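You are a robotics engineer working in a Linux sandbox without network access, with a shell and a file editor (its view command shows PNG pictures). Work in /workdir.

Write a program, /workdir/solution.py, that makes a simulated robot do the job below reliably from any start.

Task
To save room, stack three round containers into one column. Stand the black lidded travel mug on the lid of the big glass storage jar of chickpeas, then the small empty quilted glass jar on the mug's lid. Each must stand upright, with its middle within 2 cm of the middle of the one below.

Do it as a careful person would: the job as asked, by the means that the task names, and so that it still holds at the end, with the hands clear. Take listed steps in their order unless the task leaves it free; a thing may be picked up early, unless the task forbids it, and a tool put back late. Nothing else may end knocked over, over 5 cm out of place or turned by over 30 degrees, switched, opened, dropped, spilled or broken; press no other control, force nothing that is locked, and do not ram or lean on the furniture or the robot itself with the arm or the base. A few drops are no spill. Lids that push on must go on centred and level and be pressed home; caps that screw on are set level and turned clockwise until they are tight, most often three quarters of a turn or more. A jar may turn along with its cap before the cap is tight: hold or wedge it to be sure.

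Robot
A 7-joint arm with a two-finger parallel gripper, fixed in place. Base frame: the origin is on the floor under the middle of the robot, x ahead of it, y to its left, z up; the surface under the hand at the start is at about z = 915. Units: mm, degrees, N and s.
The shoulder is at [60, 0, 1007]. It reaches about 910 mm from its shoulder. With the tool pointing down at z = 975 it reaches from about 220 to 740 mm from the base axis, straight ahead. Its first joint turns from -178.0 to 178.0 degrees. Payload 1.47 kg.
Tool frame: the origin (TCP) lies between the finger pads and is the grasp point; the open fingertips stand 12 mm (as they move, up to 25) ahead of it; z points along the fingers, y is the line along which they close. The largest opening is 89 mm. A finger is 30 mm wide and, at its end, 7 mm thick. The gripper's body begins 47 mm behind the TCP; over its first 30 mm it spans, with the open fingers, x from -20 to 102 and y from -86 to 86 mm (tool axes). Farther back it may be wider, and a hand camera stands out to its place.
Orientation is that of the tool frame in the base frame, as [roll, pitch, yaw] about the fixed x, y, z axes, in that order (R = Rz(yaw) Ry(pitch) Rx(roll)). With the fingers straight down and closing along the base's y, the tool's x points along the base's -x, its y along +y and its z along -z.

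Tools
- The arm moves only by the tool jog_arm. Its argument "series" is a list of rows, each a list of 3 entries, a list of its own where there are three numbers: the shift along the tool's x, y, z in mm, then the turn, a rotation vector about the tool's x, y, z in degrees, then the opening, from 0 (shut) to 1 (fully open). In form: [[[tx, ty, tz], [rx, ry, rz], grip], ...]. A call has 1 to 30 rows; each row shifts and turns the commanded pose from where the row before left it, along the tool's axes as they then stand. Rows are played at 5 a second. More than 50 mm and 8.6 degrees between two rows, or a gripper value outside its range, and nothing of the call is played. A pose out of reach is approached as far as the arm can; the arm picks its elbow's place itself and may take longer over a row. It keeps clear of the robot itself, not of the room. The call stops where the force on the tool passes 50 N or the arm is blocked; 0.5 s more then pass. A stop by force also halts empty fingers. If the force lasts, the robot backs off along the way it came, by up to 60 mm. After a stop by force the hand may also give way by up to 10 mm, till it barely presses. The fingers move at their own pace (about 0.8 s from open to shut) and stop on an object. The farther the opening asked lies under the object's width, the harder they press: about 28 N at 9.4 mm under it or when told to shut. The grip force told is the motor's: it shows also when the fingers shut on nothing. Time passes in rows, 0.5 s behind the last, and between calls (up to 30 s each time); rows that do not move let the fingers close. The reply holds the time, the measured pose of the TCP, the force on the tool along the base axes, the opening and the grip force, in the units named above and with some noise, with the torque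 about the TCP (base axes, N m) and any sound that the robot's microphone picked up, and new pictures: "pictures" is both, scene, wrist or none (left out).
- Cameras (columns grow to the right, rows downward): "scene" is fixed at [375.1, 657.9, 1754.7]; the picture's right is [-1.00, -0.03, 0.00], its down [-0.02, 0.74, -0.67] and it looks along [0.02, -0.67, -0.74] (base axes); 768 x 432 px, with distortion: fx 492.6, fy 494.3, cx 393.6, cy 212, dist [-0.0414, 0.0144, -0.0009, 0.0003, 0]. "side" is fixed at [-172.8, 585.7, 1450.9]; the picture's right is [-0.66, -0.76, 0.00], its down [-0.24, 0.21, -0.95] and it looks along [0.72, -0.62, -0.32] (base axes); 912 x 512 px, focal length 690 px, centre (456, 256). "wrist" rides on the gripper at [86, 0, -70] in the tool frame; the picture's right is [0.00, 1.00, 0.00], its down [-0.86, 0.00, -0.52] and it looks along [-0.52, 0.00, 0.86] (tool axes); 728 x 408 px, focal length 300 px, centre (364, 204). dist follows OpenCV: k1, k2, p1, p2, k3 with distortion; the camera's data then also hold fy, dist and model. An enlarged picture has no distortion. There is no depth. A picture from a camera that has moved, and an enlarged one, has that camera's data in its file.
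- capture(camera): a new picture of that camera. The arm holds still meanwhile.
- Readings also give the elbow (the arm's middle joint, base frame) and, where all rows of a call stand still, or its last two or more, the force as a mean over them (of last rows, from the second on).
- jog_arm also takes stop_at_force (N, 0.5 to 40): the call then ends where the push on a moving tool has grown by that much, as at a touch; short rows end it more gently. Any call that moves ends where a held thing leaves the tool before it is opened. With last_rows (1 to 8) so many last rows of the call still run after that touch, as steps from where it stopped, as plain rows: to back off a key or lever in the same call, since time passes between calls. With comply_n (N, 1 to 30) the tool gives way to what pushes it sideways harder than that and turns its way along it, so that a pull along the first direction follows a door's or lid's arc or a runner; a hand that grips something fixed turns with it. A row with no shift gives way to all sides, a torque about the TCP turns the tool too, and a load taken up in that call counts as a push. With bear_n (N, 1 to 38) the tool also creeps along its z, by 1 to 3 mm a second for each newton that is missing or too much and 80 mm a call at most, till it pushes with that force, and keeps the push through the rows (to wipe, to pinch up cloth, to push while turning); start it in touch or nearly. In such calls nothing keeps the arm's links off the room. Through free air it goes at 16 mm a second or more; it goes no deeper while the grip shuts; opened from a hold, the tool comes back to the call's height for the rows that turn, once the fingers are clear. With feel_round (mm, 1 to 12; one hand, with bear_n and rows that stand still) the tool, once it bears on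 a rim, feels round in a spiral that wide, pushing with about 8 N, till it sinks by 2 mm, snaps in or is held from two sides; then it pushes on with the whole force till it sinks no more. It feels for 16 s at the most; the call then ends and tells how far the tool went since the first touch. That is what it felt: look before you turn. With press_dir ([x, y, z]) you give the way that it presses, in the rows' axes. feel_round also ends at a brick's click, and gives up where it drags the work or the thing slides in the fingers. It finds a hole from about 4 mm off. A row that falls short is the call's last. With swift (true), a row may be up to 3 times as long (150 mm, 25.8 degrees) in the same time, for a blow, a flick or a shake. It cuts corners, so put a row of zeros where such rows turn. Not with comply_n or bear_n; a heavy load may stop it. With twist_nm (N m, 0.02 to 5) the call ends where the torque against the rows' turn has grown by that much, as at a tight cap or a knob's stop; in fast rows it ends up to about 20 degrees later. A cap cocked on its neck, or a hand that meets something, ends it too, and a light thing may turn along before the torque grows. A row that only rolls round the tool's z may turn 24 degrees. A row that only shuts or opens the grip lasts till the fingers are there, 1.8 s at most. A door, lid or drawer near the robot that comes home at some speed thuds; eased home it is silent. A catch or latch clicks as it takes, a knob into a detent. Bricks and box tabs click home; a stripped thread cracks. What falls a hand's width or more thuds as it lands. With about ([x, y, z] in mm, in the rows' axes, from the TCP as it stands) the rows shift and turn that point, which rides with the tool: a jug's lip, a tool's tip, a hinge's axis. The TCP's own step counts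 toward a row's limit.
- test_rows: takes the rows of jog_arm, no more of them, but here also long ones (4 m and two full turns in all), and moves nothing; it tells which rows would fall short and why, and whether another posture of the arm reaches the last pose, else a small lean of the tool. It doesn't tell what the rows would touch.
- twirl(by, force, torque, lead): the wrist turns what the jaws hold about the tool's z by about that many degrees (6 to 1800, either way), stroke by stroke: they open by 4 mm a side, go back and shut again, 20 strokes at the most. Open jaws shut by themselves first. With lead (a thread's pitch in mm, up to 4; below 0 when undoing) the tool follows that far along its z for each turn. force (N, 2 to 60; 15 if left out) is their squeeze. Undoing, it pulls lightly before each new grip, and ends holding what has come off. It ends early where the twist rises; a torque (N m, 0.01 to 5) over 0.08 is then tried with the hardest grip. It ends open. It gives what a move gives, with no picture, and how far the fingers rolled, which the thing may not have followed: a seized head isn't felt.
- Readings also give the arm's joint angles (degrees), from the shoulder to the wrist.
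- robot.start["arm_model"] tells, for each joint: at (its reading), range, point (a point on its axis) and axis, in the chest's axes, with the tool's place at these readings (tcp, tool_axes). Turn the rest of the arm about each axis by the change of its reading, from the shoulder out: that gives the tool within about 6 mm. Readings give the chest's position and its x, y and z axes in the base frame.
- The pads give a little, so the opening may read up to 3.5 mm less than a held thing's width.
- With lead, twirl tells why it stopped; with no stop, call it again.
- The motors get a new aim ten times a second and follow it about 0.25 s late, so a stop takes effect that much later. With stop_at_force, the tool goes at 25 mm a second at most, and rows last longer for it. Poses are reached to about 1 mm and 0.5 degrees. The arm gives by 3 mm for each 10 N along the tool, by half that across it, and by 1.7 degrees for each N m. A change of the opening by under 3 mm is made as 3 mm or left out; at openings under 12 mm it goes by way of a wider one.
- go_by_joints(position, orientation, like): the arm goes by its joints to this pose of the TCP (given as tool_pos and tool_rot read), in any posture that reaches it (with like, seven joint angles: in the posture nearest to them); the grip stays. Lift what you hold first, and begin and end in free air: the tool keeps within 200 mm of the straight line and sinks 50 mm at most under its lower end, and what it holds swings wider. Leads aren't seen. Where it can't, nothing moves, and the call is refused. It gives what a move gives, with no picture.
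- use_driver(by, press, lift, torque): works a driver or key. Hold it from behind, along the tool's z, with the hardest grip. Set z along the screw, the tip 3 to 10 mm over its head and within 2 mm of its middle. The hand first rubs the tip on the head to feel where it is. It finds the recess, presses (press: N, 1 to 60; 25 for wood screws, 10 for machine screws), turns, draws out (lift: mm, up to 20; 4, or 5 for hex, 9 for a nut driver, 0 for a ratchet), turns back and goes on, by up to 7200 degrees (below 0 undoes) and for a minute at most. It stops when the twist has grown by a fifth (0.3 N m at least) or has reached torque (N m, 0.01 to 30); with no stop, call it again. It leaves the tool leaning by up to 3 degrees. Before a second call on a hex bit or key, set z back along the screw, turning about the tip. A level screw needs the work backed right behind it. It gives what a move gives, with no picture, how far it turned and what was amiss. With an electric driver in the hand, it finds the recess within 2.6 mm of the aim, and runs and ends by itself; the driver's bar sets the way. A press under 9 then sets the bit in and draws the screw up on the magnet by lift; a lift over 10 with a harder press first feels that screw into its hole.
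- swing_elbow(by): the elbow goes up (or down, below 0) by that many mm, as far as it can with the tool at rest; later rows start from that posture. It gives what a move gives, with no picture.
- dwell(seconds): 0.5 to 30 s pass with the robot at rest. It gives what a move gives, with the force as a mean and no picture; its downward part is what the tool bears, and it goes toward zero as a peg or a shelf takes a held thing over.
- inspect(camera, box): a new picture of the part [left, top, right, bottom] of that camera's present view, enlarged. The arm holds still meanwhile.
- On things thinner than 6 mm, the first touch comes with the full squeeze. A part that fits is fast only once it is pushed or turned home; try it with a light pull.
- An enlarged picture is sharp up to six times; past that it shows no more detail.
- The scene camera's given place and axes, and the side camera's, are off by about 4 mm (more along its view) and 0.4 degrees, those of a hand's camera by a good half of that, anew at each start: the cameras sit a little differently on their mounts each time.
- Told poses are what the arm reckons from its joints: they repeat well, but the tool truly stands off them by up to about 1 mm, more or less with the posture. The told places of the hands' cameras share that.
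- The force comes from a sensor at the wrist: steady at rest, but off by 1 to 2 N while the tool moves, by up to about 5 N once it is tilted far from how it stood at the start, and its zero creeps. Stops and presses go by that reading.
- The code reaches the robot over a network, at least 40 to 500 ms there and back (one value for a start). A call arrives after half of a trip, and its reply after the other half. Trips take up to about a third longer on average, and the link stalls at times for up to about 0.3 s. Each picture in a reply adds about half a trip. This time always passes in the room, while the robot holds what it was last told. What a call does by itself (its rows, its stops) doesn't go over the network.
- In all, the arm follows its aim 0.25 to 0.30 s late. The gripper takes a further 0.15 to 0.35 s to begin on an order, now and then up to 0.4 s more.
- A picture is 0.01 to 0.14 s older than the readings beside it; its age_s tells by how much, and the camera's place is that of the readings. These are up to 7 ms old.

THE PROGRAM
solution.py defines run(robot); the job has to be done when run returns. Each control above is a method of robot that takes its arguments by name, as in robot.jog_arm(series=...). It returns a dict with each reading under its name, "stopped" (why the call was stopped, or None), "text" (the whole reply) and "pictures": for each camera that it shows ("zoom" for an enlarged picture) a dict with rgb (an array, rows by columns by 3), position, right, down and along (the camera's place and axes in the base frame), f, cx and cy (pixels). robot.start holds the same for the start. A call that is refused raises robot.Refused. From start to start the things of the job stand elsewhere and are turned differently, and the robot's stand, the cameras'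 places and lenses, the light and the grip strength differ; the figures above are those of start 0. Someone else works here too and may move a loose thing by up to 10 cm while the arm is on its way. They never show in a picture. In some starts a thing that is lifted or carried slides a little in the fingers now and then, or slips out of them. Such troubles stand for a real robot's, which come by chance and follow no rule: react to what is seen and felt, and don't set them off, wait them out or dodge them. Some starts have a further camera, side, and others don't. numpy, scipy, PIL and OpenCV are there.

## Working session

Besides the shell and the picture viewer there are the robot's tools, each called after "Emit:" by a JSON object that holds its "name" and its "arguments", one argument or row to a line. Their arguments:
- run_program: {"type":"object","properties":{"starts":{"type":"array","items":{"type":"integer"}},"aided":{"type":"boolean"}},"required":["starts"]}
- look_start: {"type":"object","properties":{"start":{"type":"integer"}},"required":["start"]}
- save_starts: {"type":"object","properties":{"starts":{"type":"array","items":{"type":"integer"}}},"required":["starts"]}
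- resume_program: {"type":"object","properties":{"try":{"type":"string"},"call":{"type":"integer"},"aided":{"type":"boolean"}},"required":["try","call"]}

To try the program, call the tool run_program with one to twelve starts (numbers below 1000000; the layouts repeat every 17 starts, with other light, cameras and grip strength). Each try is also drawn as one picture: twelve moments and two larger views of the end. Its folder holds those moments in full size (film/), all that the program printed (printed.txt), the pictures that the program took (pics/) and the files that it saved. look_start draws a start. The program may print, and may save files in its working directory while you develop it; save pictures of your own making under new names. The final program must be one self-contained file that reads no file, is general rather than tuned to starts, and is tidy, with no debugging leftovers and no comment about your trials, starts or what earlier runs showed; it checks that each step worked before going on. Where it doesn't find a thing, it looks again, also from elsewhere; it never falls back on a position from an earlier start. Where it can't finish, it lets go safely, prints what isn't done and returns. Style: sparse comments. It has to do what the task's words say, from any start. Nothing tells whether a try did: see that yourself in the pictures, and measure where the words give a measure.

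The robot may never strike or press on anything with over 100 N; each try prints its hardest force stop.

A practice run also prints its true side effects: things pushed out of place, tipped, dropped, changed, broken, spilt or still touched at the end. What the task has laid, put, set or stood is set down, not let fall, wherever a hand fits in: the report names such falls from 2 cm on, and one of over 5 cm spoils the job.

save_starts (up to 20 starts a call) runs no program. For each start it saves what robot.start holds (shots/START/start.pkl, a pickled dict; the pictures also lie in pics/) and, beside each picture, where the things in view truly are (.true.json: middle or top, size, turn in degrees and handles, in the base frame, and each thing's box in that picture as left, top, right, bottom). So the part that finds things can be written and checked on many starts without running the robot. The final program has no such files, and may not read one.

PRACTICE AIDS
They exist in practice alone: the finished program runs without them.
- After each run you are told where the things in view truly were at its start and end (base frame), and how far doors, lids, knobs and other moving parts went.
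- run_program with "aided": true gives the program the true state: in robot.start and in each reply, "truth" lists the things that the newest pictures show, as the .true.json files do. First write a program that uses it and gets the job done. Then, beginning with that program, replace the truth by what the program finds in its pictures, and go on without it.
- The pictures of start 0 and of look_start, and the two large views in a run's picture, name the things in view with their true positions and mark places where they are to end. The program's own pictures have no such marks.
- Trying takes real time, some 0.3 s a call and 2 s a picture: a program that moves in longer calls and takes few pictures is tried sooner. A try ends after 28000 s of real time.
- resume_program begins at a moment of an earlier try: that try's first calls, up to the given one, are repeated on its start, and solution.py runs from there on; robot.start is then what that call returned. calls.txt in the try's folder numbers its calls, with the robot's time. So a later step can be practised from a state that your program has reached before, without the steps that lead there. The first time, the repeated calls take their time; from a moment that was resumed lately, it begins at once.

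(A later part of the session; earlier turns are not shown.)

View /workdir/pics/m_scene0.jpg

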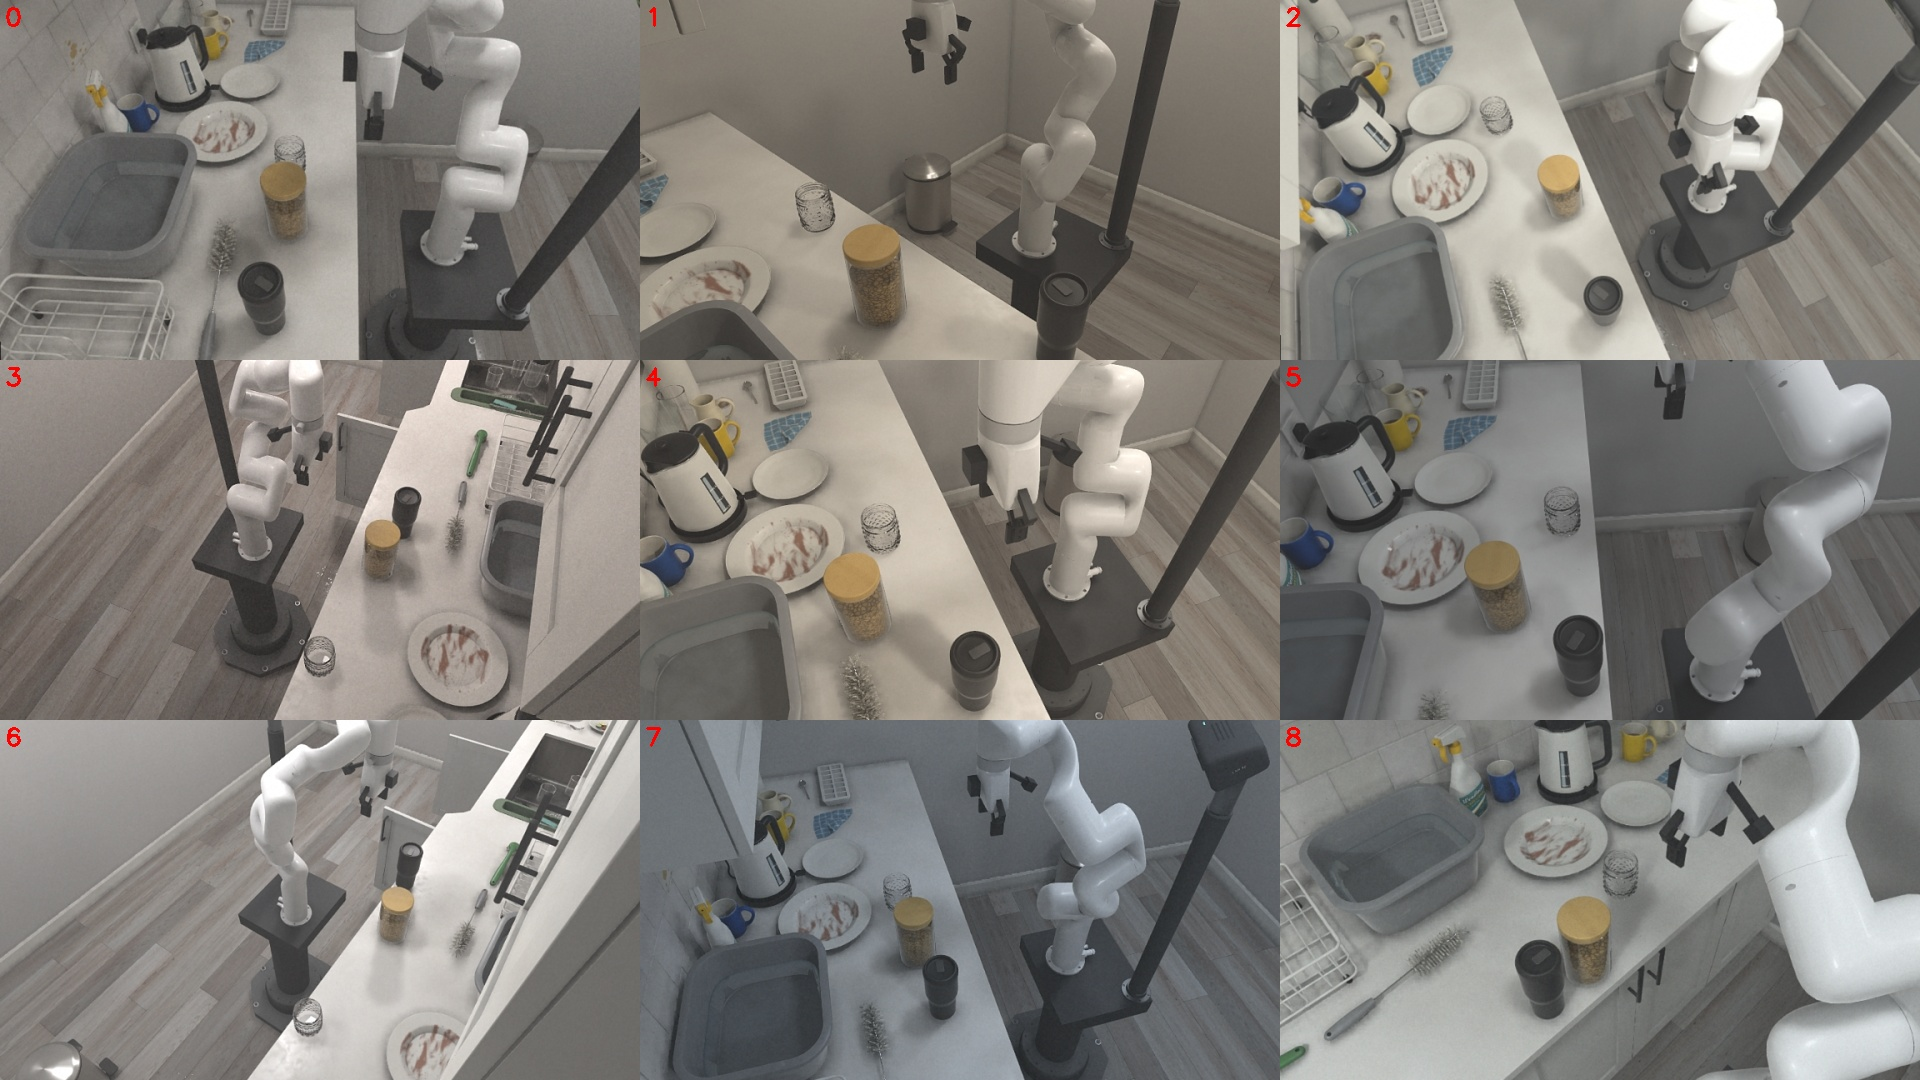

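View /workdir/pics/m_scene1.jpg

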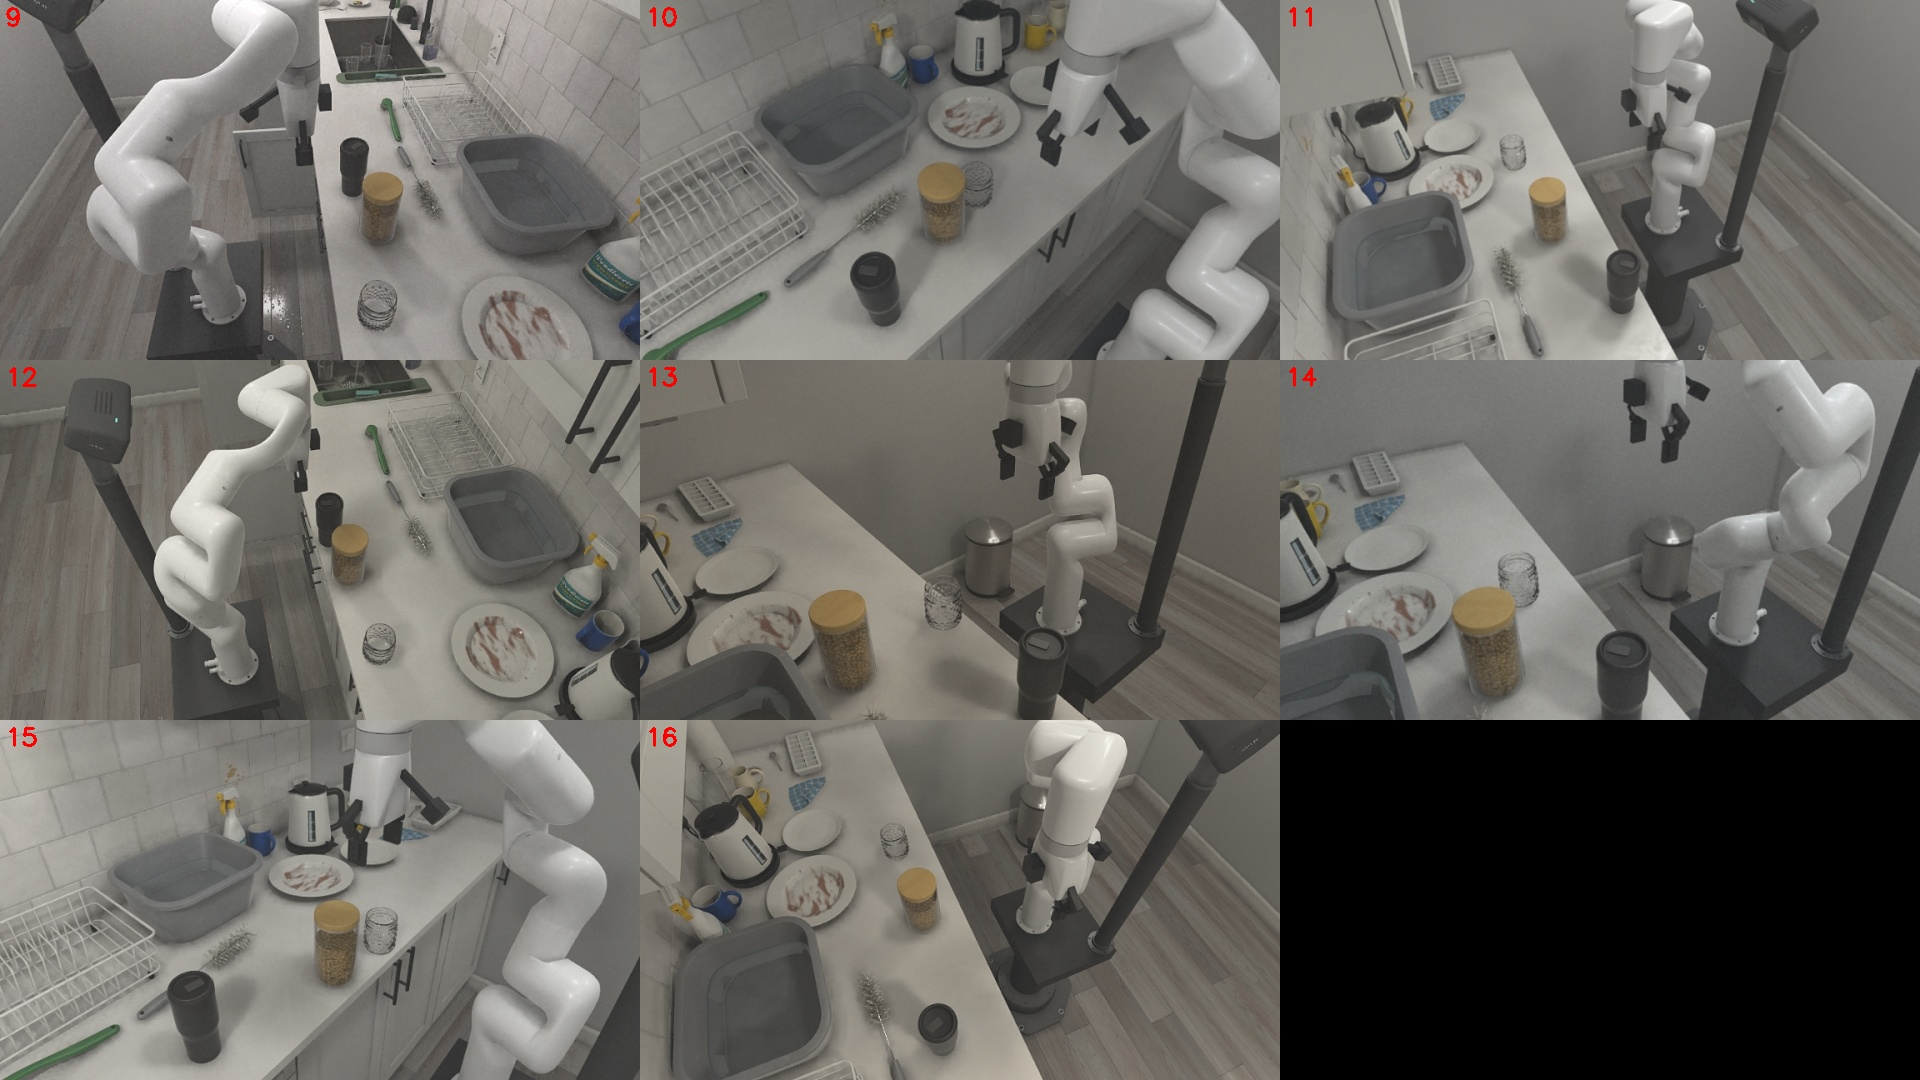

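View /workdir/pics/m_wrist0.jpg

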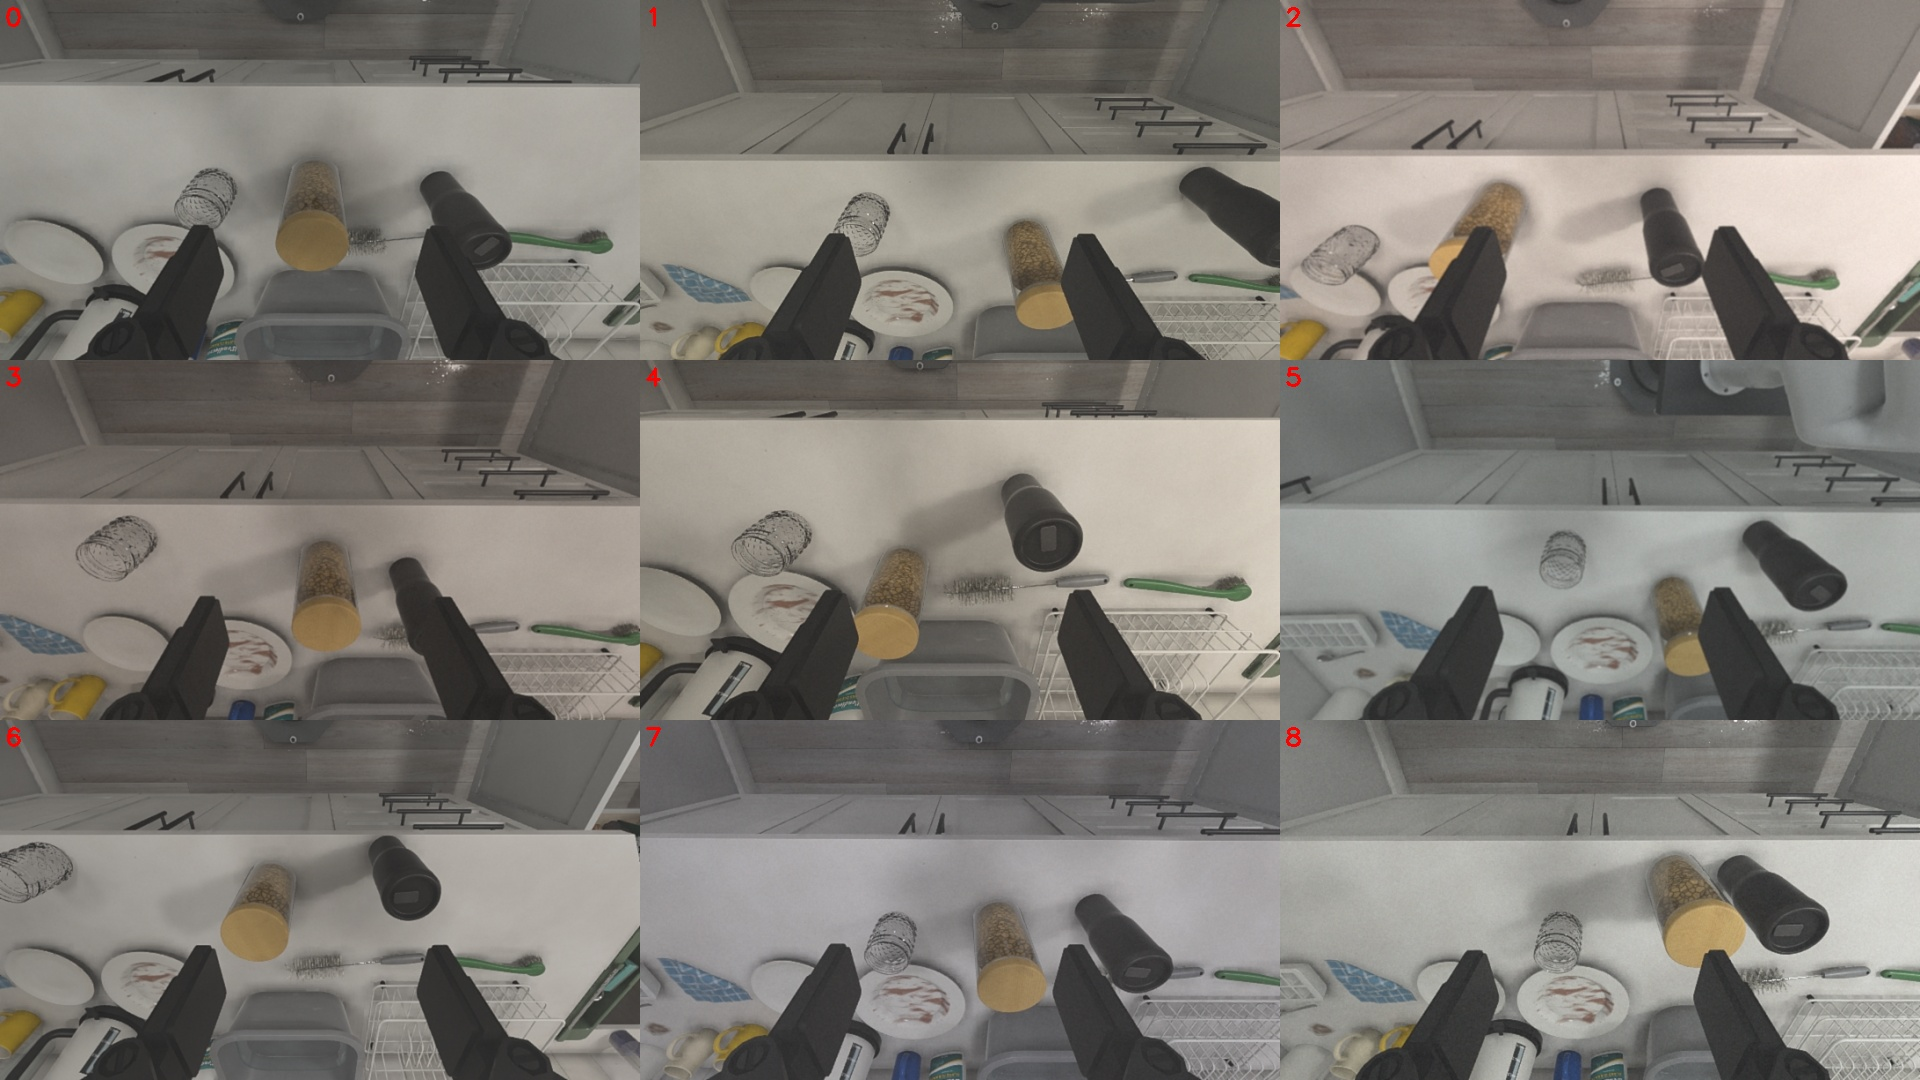

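View /workdir/pics/m_wrist1.jpg

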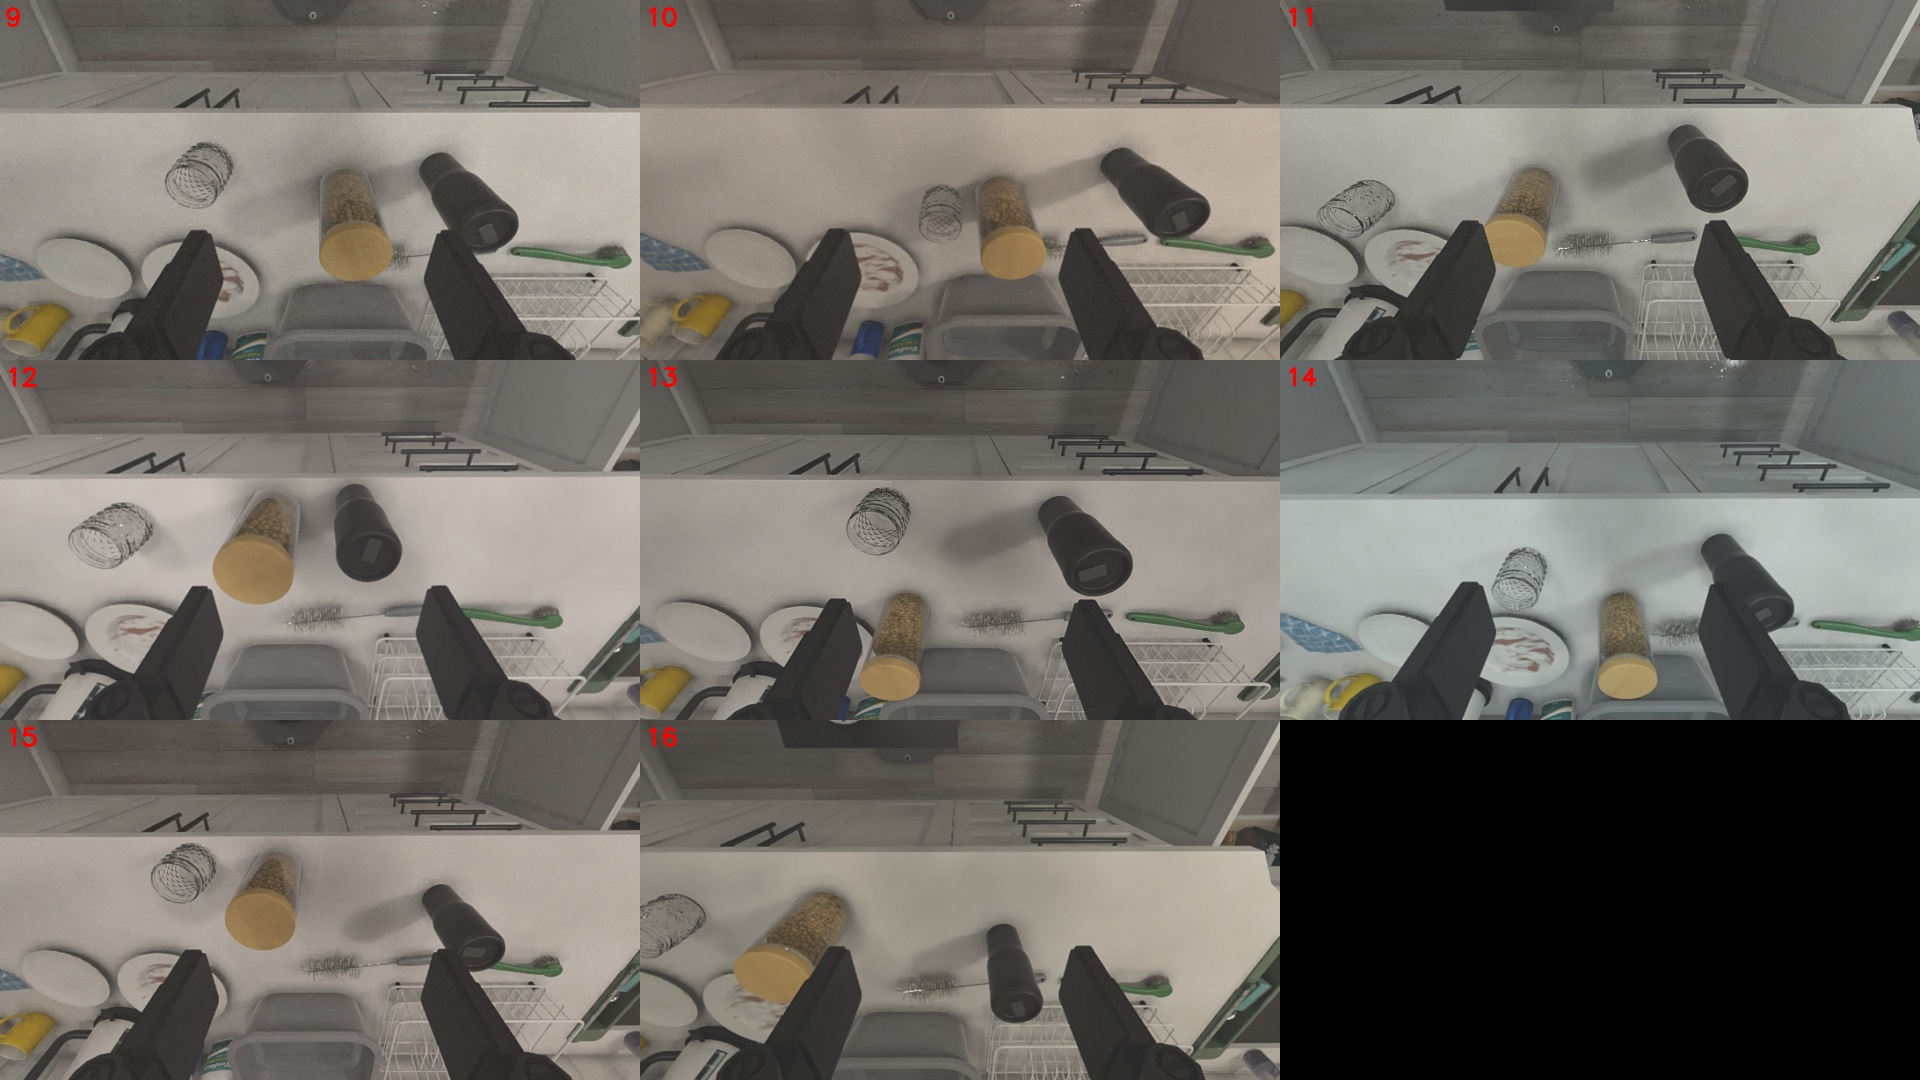

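View /workdir/pics/m_side0.jpg

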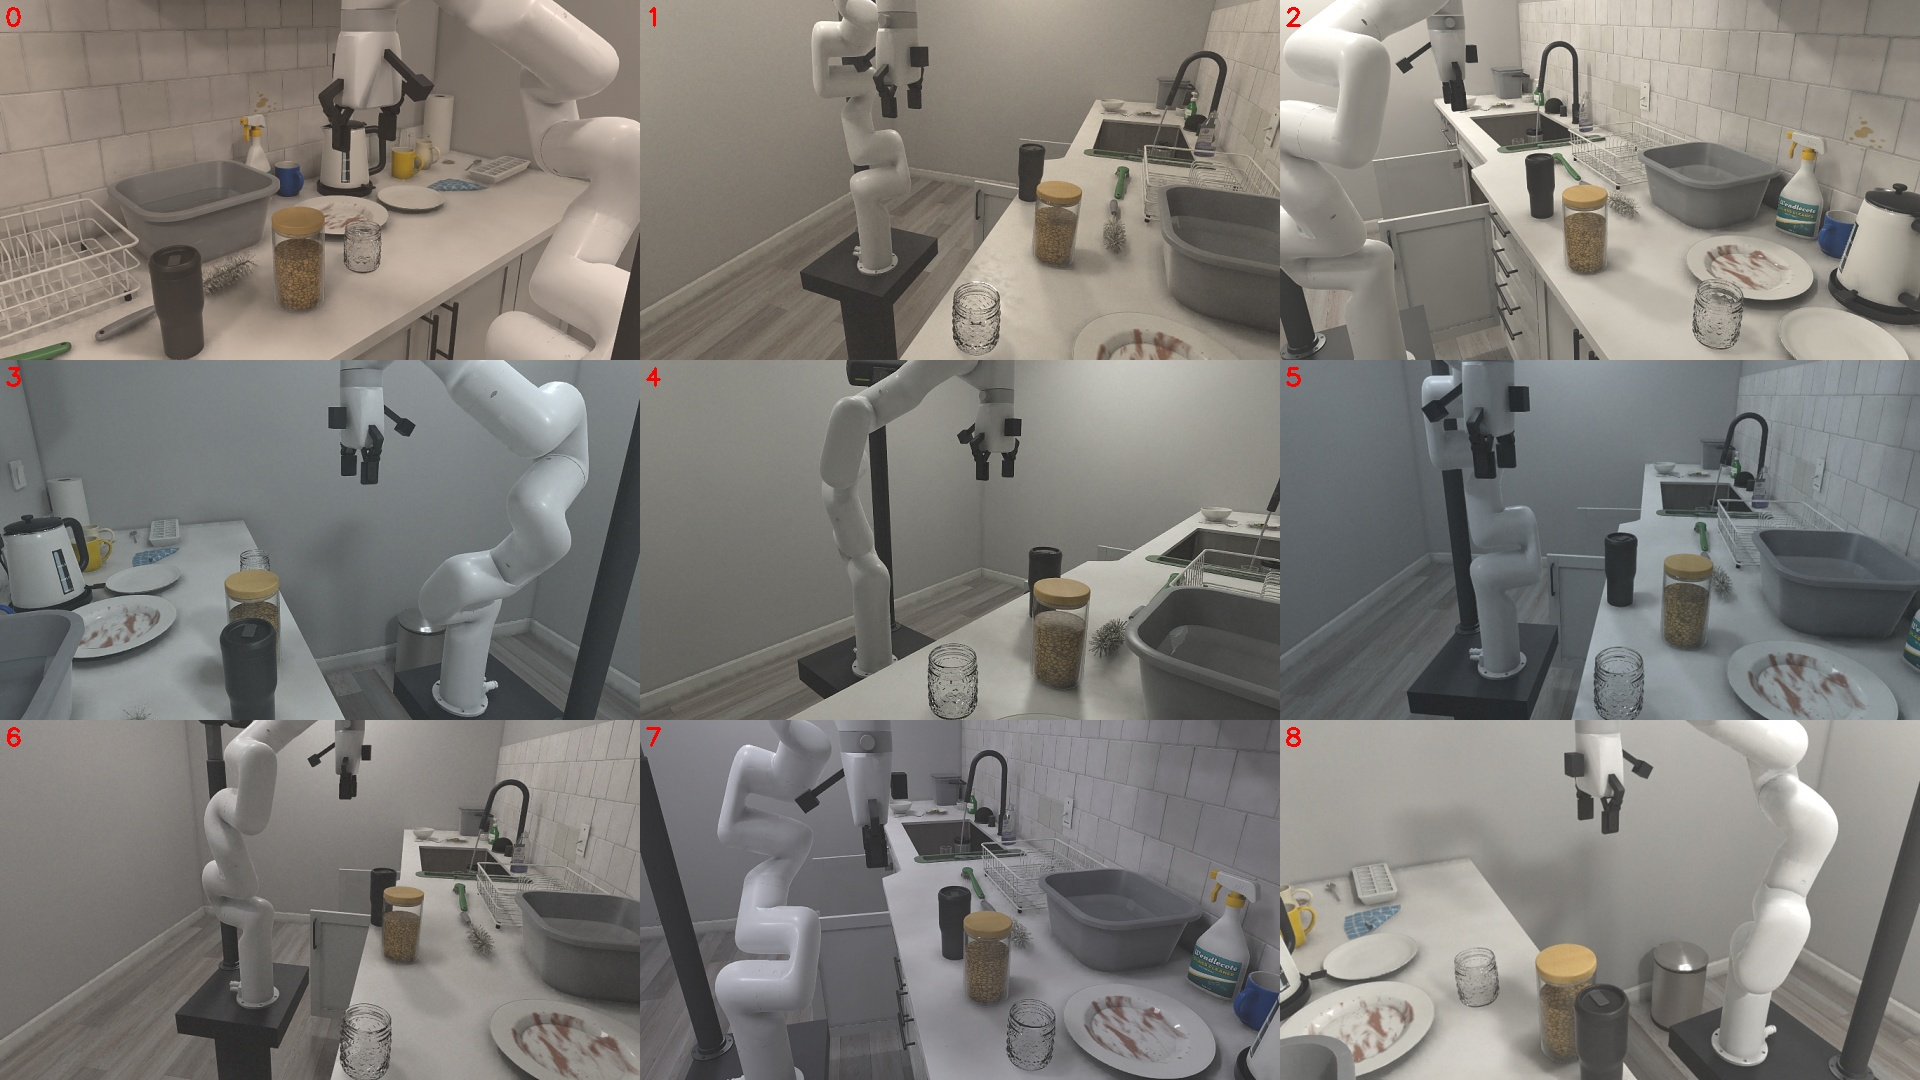

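```bash
mkdir -p /workdir/dev; cd /workdir; cat > dev/kin.py <<'E'
import numpy as np, pickle
from scipy.spatial.transform import Rotation as Rot
def tool_axes(pitch, heading):
    p,h=np.radians([pitch,heading])
    z=np.array([np.cos(p)*np.cos(h),np.cos(p)*np.sin(h),-np.sin(p)])
    x=np.array([np.sin(p)*np.cos(h),np.sin(p)*np.sin(h),np.cos(p)])
    return np.column_stack([x,np.cross(z,x),z])
class Arm:
    def __init__(s,start):
        m=start['arm_model']; s.at=np.array(m['at']); s.rng=np.array(m['range']); s.pt=np.array(m['point'])+start['chest position']
        s.ax=np.array(m['axis']); s.ax/=np.linalg.norm(s.ax,axis=1)[:,None]; s.tcp=np.array(m['tcp'])+start['chest position']; s.R=np.array(m['tool_axes']).T
    def fk(s,q):
        R=np.eye(3);t=np.zeros(3);P=[];A=[]
        for i in range(7):
            P.append(R@s.pt[i]+t);A.append(R@s.ax[i])
            Ri=Rot.from_rotvec(s.ax[i]*np.radians(q[i]-s.at[i])).as_matrix()
            t=R@(s.pt[i]-Ri@s.pt[i])+t;R=R@Ri
        return R@s.tcp+t,R@s.R,np.array(P),np.array(A)
    def ik(s,p,R,q0):
        q=np.array(q0,float)
        for it in range(100):
            c,Rc,P,A=s.fk(q)
            e=np.r_[p-c,200*Rot.from_matrix(R@Rc.T).as_rotvec()]
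            if np.linalg.norm(e)<.3: return q
            J=np.vstack([np.cross(A,c-P).T,200*A.T])
            dq=np.degrees(J.T@np.linalg.solve(J@J.T+100*np.eye(6),e))
            q=np.clip(q+dq*min(1,15/np.abs(dq).max()),s.rng[:,0],s.rng[:,1])
        return None
if __name__=='__main__':
    np.set_printoptions(precision=0,suppress=True)
    a=Arm(pickle.load(open('shots/0/start.pkl','rb')))
    print(a.fk(np.zeros(7)))
    for p in (0,15,30,45,55,65,75,90):
        print('pitch',p)
        for x,z in ((350,1060),(350,985),(450,985),(600,985),(750,985),(430,1270),(670,1270),(430,1365),(560,1365),(670,1365),(720,1365)):
            print('   ',x,z,a.ik(np.array([x,0,z]),tool_axes(p,0),[0,-20,0,60,0,40,0]))
E
python3 dev/kin.py
```

```text
(array([ -41.,   -0., 1889.]), array([[-1., -0., -0.],
       [ 0., -1.,  0.],
       [-0.,  0.,  1.]]), array([[  60.,   -0., 1007.],
       [  60.,   -0., 1007.],
       [  60.,   -0., 1300.],
       [ 112.,   -0., 1300.],
       [  35.,   -0., 1642.],
       [  35.,   -0., 1642.],
       [ -41.,   -0., 1739.]]), array([[ 0.,  0.,  1.],
       [ 0.,  1.,  0.],
       [-0., -0.,  1.],
       [ 0.,  1.,  0.],
       [-0., -0.,  1.],
       [ 0.,  1., -0.],
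       [-0.,  0.,  1.]]))
pitch 0
    350 1060 None
    350 985 None
    450 985 None
    600 985 [ -0.  28.   0. 147.   0. -84.  -0.]
    750 985 [ -0.  42.   0. 114.   0. -66.  -0.]
    430 1270 [ -0. -60.   0. 164.   0. -14.   0.]
    670 1270 [ -0.  -4.   0. 125.   0. -31.  -0.]
    430 1365 [ -0. -57.   0. 147.  -0.   0.   0.]
    560 1365 [ -0. -29.   0. 132.  -0. -13.   0.]
    670 1365 [ -0.  -8.   0. 113.   0. -15.   0.]
    720 1365 [ -0.   2.   0. 102.   0. -14.  -0.]
pitch 15
    350 1060 None
    350 985 None
    450 985 [ -0.  -8.   0. 181.   0. -67.   0.]
    600 985 [ -0.  12.   0. 152.   0. -59.  -0.]
    750 985 [ -0.  30.   0. 120.   0. -45.  -0.]
    430 1270 [ -0. -61.   0. 153.  -0.  13.   0.]
    670 1270 [ -0.  -9.   0. 119.  -0.  -5.   0.]
    430 1365 [ -0. -55.   0. 135.  -0.  25.   0.]
    560 1365 [ -0. -30.   0. 122.  -0.  14.   0.]
    670 1365 [ -0.  -9.   0. 104.  -0.  11.   0.]
    720 1365 [-0.  1.  0. 93. -0. 11.  0.]
pitch 30
    350 1060 None
    350 985 None
    450 985 [ -0. -34.   0. 179.   0. -25.   0.]
    600 985 [ -0.  -0.   0. 150.   0. -30.  -0.]
    750 985 [ -0.  23.   0. 118.   0. -20.  -0.]
    430 1270 [ -0. -56.   0. 140.  -0.  36.   0.]
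    670 1270 [ -0.  -9.   0. 108.  -0.  21.   0.]
    430 1365 [ -0. -48.   0. 120.  -0.  48.   0.]
    560 1365 [ -0. -25.   0. 107.  -0.  39.   0.]
    670 1365 [-0. -5.  0. 88. -0. 37.  0.]
    720 1365 [-0.  6.  0. 75. -0. 39.  0.]
pitch 45
    350 1060 [  0. -81.   0. 171.   0.  45.   0.]
    350 985 None
    450 985 [ -0. -41.   0. 170.   0.   6.   0.]
    600 985 [ -0.  -6.   0. 143.  -0.  -2.   0.]
    750 985 [ -0.  20.   0. 110.  -0.   5.   0.]
    430 1270 [ -0. -47.   0. 125.   0.  57.   0.]
    670 1270 [-0. -2.  0. 90. -0. 47.  0.]
    430 1365 [ -0. -37.   0. 103.  -0.  70.   0.]
    560 1365 [ -0. -16.   0.  87.  -0.  64.   0.]
    670 1365 [-0.  7.  0. 62. -0. 66.  0.]
    720 1365 [ 0. 25.  0. 36. -0. 74.  0.]
pitch 55
    350 1060 [  0. -71.   0. 163.   0.  53.   0.]
    350 985 [  0. -73.   0. 176.   0.  42.   0.]
    450 985 [ -0. -39.   0. 162.   0.  21.   0.]
    600 985 [ -0.  -6.   0. 135.  -0.  15.   0.]
    750 985 [ -0.  21.   0. 101.  -0.  23.   0.]
    430 1270 [ -0. -39.   0. 115.   0.  70.   0.]
    670 1270 [-0.  6.  0. 74. -0. 65.  0.]
    430 1365 [ -0. -29.   0.  90.  -0.  84.   0.]
    560 1365 [-0. -6.  0. 70. -0. 81.  0.]
    670 1365 None
    720 1365 None
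pitch 65
    350 1060 [  0. -61.   0. 154.   0.  61.   0.]
    350 985 [  0. -62.   0. 167.   0.  50.   0.]
    450 985 [ -0. -34.   0. 154.   0.  35.   0.]
    600 985 [ -0.  -3.   0. 126.  -0.  31.   0.]
    750 985 [-0. 25.  0. 89. -0. 40.  0.]
    430 1270 [ -0. -31.   0. 104.   0.  82.   0.]
    670 1270 [-0. 19.  0. 50. -0. 86.  0.]
    430 1365 [ -0. -19.   0.  75.  -0.  99.   0.]
    560 1365 [ -0.  10.   0.  43.  -0. 102.   0.]
    670 1365 None
    720 1365 None
pitch 75
    350 1060 [  0. -51.   0. 146.   0.  70.   0.]
    350 985 [  0. -52.   0. 159.   0.  58.   0.]
    450 985 [ -0. -27.   0. 144.   0.  48.   0.]
    600 985 [ -0.   2.   0. 116.  -0.  47.   0.]
    750 985 [-0. 33.  0. 74. -0. 59.  0.]
    430 1270 [ -0. -22.   0.  92.   0.  95.   0.]
    670 1270 None
    430 1365 [ -0.  -6.   0.  56.  -0. 115.   0.]
    560 1365 None
    670 1365 None
    720 1365 None
pitch 90
    350 1060 [  0. -37.   0. 134.   0.  83.   0.]
    350 985 [  0. -37.   0. 146.   0.  71.   0.]
    450 985 [ -0. -16.   0. 130.   0.  66.   0.]
    600 985 [-0. 13.  0. 98. -0. 69.  0.]
    750 985 None
    430 1270 [ -0.  -7.   0.  73.   0. 114.   0.]
    670 1270 None
    430 1365 None
    560 1365 None
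    670 1365 None
    720 1365 None
```

```bash
cd /workdir; cat > solution.py <<'E'
import numpy as np, pickle, os
from scipy.spatial.transform import Rotation as Rot
def tool_axes(pitch, heading):
    p,h=np.radians([pitch,heading])
    z=np.array([np.cos(p)*np.cos(h),np.cos(p)*np.sin(h),-np.sin(p)])
    x=np.array([np.sin(p)*np.cos(h),np.sin(p)*np.sin(h),np.cos(p)])
    return np.column_stack([x,np.cross(z,x),z])
def run(robot):
    print(os.getcwd(), os.listdir('.'), os.path.exists('/workdir/dev'))
    print(robot.start.get('truth'))
    out={}
    out['mug']=robot.inspect(camera='side',box=[170,335,330,511])
    out['jar']=robot.inspect(camera='side',box=[370,280,560,460])
    out['q']=robot.inspect(camera='side',box=[470,305,565,400])
    out['hand']=robot.inspect(camera='scene',box=[390,0,550,180])
    out['hand2']=robot.inspect(camera='side',box=[430,0,640,230])
    print(out['mug']['text'])
    R=tool_axes(50,0)
    r=robot.go_by_joints(position=[430,0,1290],orientation=Rot.from_matrix(R).as_euler('xyz',degrees=True).tolist(),like=[0,-50,0,50,0,60,0])
    print(r['text'])
    for c in ('wrist','scene','side'):
        out['look_'+c]=robot.capture(camera=c)
    print(out['look_wrist']['text'])
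    print(robot.test_rows(series=[[[0,0,100],[0,0,0],1],[[0,0,900],[0,0,0],1]]))
    r=robot.jog_arm(series=[[[0,-40,0],[0,0,0],1]]*6,pictures='both')
    print(r['text']); out['a']=r
    r=robot.jog_arm(series=[[[0,40,0],[0,0,0],1]]*6+[[[0,0,0],[0,8,0],1]]*10,pictures='both')
    print(r['text']); out['b']=r
    pickle.dump(out,open('out.pkl','wb'))
E
```

```text
(no output)
```

Emit:
{"name": "run_program", "arguments": {
  "starts": [0],
  "aided": true
}}

```text
start 0: the program ran to its end; ended at 14 s after 12 calls; force stops 0; side effects: none; picture: runs/002_start0/film.png
truly, at the start (base frame, mm): travel mug middle [501.0, 308.0, 991.0], turned -121.0 degrees; glass storage jar middle [486.0, 68.0, 997.0], turned 149.0 degrees; quilted glass jar middle [497.0, -121.0, 964.0], turned 165.0 degrees; lid middle [486.0, 68.0, 1082.0], turned 149.0 degrees; lid middle [501.0, 308.0, 1075.0], turned -121.0 degrees
truly, at the end (base frame, mm): travel mug middle [501.0, 308.0, 991.0], turned -121.0 degrees; glass storage jar middle [486.0, 68.0, 997.0], turned 149.0 degrees; quilted glass jar middle [497.0, -121.0, 964.0], turned 165.0 degrees; lid middle [486.0, 68.0, 1082.0], turned 149.0 degrees; lid middle [501.0, 308.0, 1075.0], turned -121.0 degrees
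id', 'centre': [486.0, 68.0, 1082.0], 'size': [100.0, 100.0, 25.0], 'yaw': 149.0, 'tilt': 0, 'foot_top_z': [1069.0, 1095.0]}, {'name': 'lid', 'centre': [501.0, 308.0, 1075.0], 'size': [82.0, 82.0, 30.0], 'yaw': -121.0, 'tilt': 0, 'foot_top_z': [1060.0, 1090.0]}]
2.91 times; it has an f, cx and cy of its own
t: 5.7
tool_pos: [430.3, 0.4, 1289.7]
tool_rot: [-180.0, -40.0, 0.1]
force: [0.2, 0.1, 0.0]
moment: [-0.05, 0.01, -0.01]
width: 88.7
grasp_force: 0.0
joint angles: [0.1, -41.4, -0.1, 115.5, 0.0, 65.9, 0.0]
elbow: [-93.9, 0.0, 1260.9]
chest position: [-0.2, -0.1, 1007.0]
chest axes: [[1.0, 0.0, 0.0], [0.0, 1.0, 0.0], [0.0, 0.0, 1.0]]
taken
{'stopped': None, 'text': 'would fall short: row 2 (row 2: the arm is stretched; short by 255.0 mm and 0.0 degrees; no clear posture reaches the last pose from here)', 'would fall short': 'row 2 (row 2: the arm is stretched; short by 255.0 mm and 0.0 degrees; no clear posture reaches the last pose from here)', 'truth': [{'name': 'travel mug', 'centre': [501.0, 308.0, 991.0], 'size': [80.0, 78.0, 153.0], 'yaw': -121.0, 'tilt': 0, 'foot_top_z': [915.0, 1068.0]}, {'name': 'glass storage jar', 'centre': [486.0, 68.0, 997.0], 'size': [100.0, 100.0, 164.0], 'yaw': 149.0, 'tilt': 0, 'foot_top_z': [915.0, 1079.0]}, {'name': 'quilted glass jar', 'centre': [497.0, -121.0, 964.0], 'size': [81.0, 79.0, 98.0], 'yaw': 165.0, 'tilt': 0, 'foot_top_z': [915.0, 1013.0]}, {'name': 'lid', 'centre': [486.0, 68.0, 1082.0], 'size': [100.0, 100.0, 25.0], 'yaw': 149.0, 'tilt': 0, 'foot_top_z': [1069.0, 1095.0]}, {'name': 'lid', 'centre': [501.0, 308.0, 1075.0], 'size': [82.0, 82.0, 30.0], 'yaw': -121.0, 'tilt': 0, 'foot_top_z': [1060.0, 1090.0]}], 'pictures': {}}
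t: 9.2
tool_pos: [430.6, 240.2, 1290.4]
tool_rot: [179.8, -40.0, 0.1]
force: [0.5, 0.1, 0.6]
moment: [-0.06, 0.07, 0.0]
width: 88.7
grasp_force: 0.0
joint angles: [-3.9, -30.0, 31.9, 101.8, -3.4, 68.5, 29.6]
elbow: [-46.0, 35.0, 1283.2]
joints allow a turn about the tool's z of: [80.0, -220.0]
chest position: [-0.2, -0.1, 1007.0]
chest axes: [[1.0, 0.0, 0.0], [0.0, 1.0, 0.0], [0.0, 0.0, 1.0]]
t: 13.5
tool_pos: [429.5, -0.7, 1290.1]
tool_rot: [-0.3, -60.3, -179.9]
force: [0.3, 0.0, -0.2]
moment: [-0.03, -0.06, 0.01]
width: 88.7
grasp_force: 0.0
joint angles: [-0.9, -31.2, 0.7, 165.4, 0.0, -73.9, 0.5]
elbow: [-47.0, 1.9, 1284.8]
joints allow a turn about the tool's z of: [290.0, -290.0]
chest position: [-0.2, -0.1, 1007.0]
chest axes: [[1.0, 0.0, 0.0], [0.0, 1.0, 0.0], [0.0, 0.0, 1.0]]
```

```bash
cd /workdir; ls -R runs; head -c 600 runs/002_start0/printed.txt; cat runs/002_start0/calls.txt
```

```text
runs:
002_start0

runs/002_start0:
calls.txt
film
film.png
out.pkl
pics
printed.txt
solution.py

runs/002_start0/film:
00_0s.png
01_0s.png
02_6s.png
03_6s.png
04_6s.png
05_6s.png
06_9s.png
07_9s.png
08_14s.png
09_14s.png
10_14s.png
11_14s.png

runs/002_start0/pics:
000_scene.json
000_scene.png
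000_side.json
000_side.png
000_wrist.json
000_wrist.png
001_zoom.json
001_zoom.png
002_zoom.json
002_zoom.png
003_zoom.json
003_zoom.png
004_zoom.json
004_zoom.png
005_zoom.json
005_zoom.png
008_wrist.json
008_wrist.png
009_scene.json
009_scene.png
010_side.json
010_side.png
012_scene.json
012_scene.png
012_wrist.json
012_wrist.png
013_scene.json
013_scene.png
013_wrist.json
013_wrist.png
/workdir/runs/002_start0 ['.link', 'solution.py', 'printed.txt', 'pics'] True
[{'name': 'travel mug', 'centre': [501.0, 308.0, 991.0], 'size': [80.0, 78.0, 153.0], 'yaw': -121.0, 'tilt': 0, 'foot_top_z': [915.0, 1068.0]}, {'name': 'glass storage jar', 'centre': [486.0, 68.0, 997.0], 'size': [100.0, 100.0, 164.0], 'yaw': 149.0, 'tilt': 0, 'foot_top_z': [915.0, 1079.0]}, {'name': 'quilted glass jar', 'centre': [497.0, -121.0, 964.0], 'size': [81.0, 79.0, 98.0], 'yaw': 165.0, 'tilt': 0, 'foot_top_z': [915.0, 1013.0]}, {'name': 'lid', 'centre': [486.0, 68.0, 1082.0], 'size': [100.0, 100.0, 25.0], 1 0.2 s inspect
2 0.6 s inspect
3 1.1 s inspect
4 1.5 s inspect
5 1.9 s inspect
6 5.7 s go_by_joints
7 6.0 s capture
8 6.4 s capture
9 6.8 s capture
10 7.2 s test_rows
11 9.2 s jog_arm
12 13.5 s jog_arm
```

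```bash
cd /workdir; cat > dev/mont.py <<'E'
import sys,cv2,numpy as np
def mont(ims,out,cols,h=None):
    h=h or max(i.shape[0] for i in ims)
    ims=[cv2.resize(i,(round(i.shape[1]*h/i.shape[0]),h),interpolation=cv2.INTER_AREA if i.shape[0]>h else cv2.INTER_CUBIC) for i in ims]
    rows=[np.hstack(ims[k:k+cols]) for k in range(0,len(ims),cols)]
    W=max(r.shape[1] for r in rows)
    cv2.imwrite(out,np.vstack([np.pad(r,((0,0),(0,W-r.shape[1]),(0,0))) for r in rows]))
if __name__=='__main__':
    mont([cv2.imread(f) for f in sys.argv[4:]],sys.argv[1],int(sys.argv[2]),int(sys.argv[3]))
E
P=runs/002_start0/pics; python3 dev/mont.py pics/a.jpg 3 560 $P/00[1-5]_zoom.png;  python3 dev/mont.py pics/b.jpg 2 408 $P/008_wrist.png $P/010_side.png $P/012_wrist.png $P/013_wrist.png; cat $P/001_zoom.json
```

```text
{"position": [-172.8, 585.7, 1450.9], "right": [-0.6555, -0.7552, 0.0], "down": [-0.2419, 0.21, -0.9473], "along": [0.7154, -0.621, -0.3203], "f": 2005.9, "cx": 1055.3, "cy": -229.8, "age_s": 0.077}
```

View /workdir/pics/a.jpg

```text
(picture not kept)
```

View /workdir/pics/b.jpg

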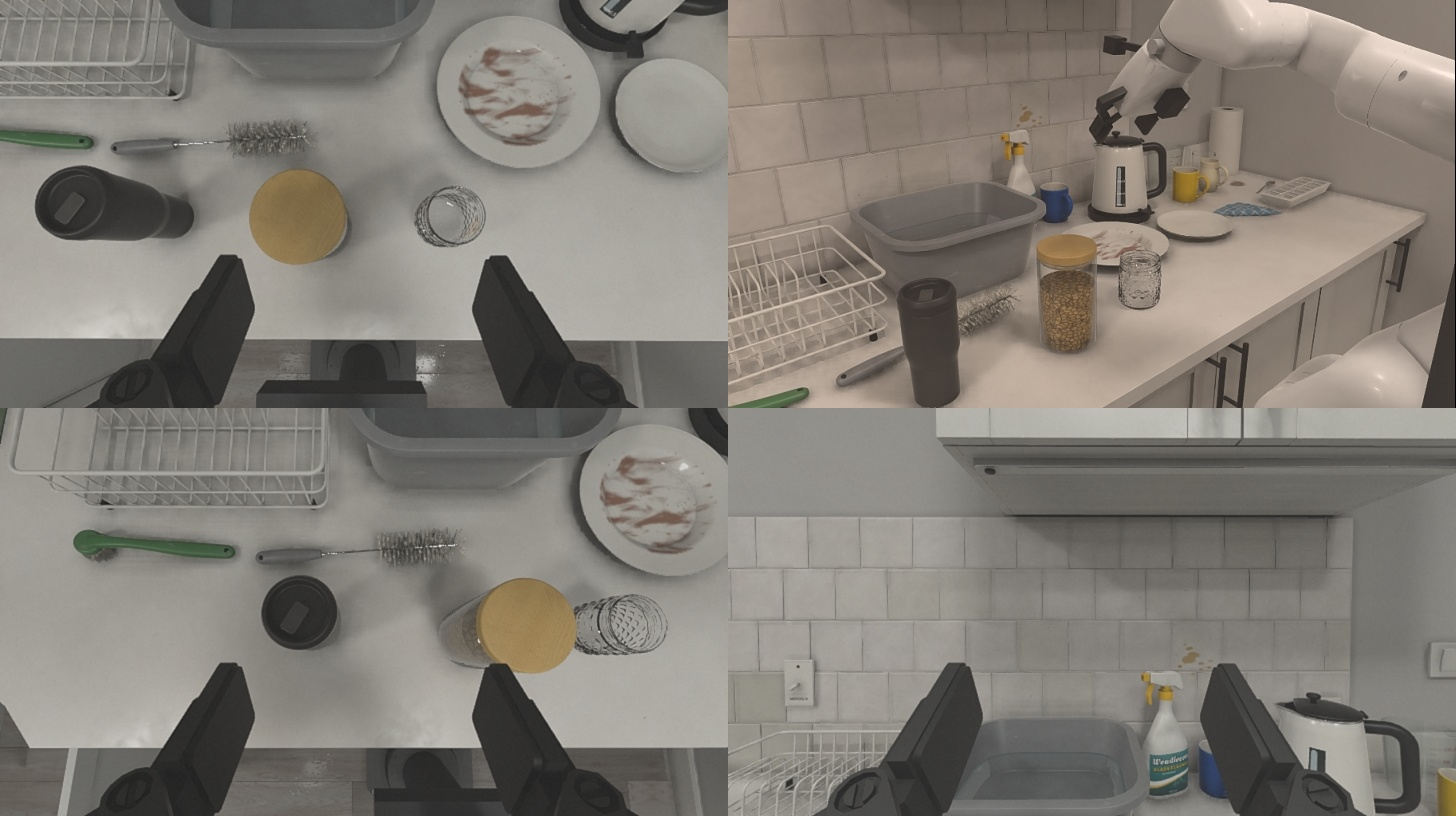

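```bash
cd /workdir; cat > dev/g.py <<'E'
import numpy as np, json, cv2, pickle
def load(path):
    c=json.load(open(path[:-4]+'.json')); c={k:(np.array(v) if isinstance(v,list) else v) for k,v in c.items()}
    c['rgb']=cv2.imread(path)[:,:,::-1].copy(); return c
def ray(c,u,v):
    return c['along']+(u-c['cx'])/c['f']*c['right']+(v-c['cy'])/c.get('fy',c['f'])*c['down']
def hit(c,u,v,ax,val):
    d=ray(c,u,v); return c['position']+d*(val-c['position'][ax])/d[ax]
def proj(c,P):
    d=np.asarray(P,float)-c['position']; z=d@c['along']
    return np.stack([c['cx']+c['f']*(d@c['right'])/z,c['cy']+c['f']*(d@c['down'])/z],-1)
def tri(rays):
    A=0;b=0
    for o,d in rays:
        d=d/np.linalg.norm(d);M=np.eye(3)-np.outer(d,d);A=A+M;b=b+M@o
    return np.linalg.solve(A,b)
E
cd dev; python3 -c "
from g import *
np.set_printoptions(precision=1,suppress=True)
P='../runs/002_start0/pics/'
a=load(P+'008_wrist.png');b=load(P+'013_wrist.png');s=load(P+'000_side.png')
print('edge',hit(a,364,339,2,915), b['position'],b['along'])
w=tri([(b['position'],ray(b,1190-728,657-408)),(s['position'],ray(s,373,143))]);print('wall',w)
k=hit(b,1010-728,516-408,0,w[0]);print('cab back',k)
print('cab front',hit(b,945-728,446-408,2,k[2]),hit(b,937-728,437-408,2,k[2]))
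print('basin',hit(a,310,80,2,915),hit(a,290,45,2,1040),'rack',hit(a,180,97,2,915),'plate',hit(a,520,168,2,935),'brush',hit(a,270,155,2,930))
"
```

```text
edge [317.2  -0.3 915. ] [ 325.9   -0.9 1330.1] [ 1. -0. -0.]
wall [1042.6 -237.2 1206.4]
cab back [1042.6  191.4 1539.5]
cab front [ 727.9  191.8 1539.5] [ 706.6  191.4 1539.5]
basin [744.6  95.4 915. ] [ 718.6   98.8 1040. ] rack [712.  319.2 915. ] plate [ 581.8 -248.4  935. ] brush [603.5 153.3 930. ]
```

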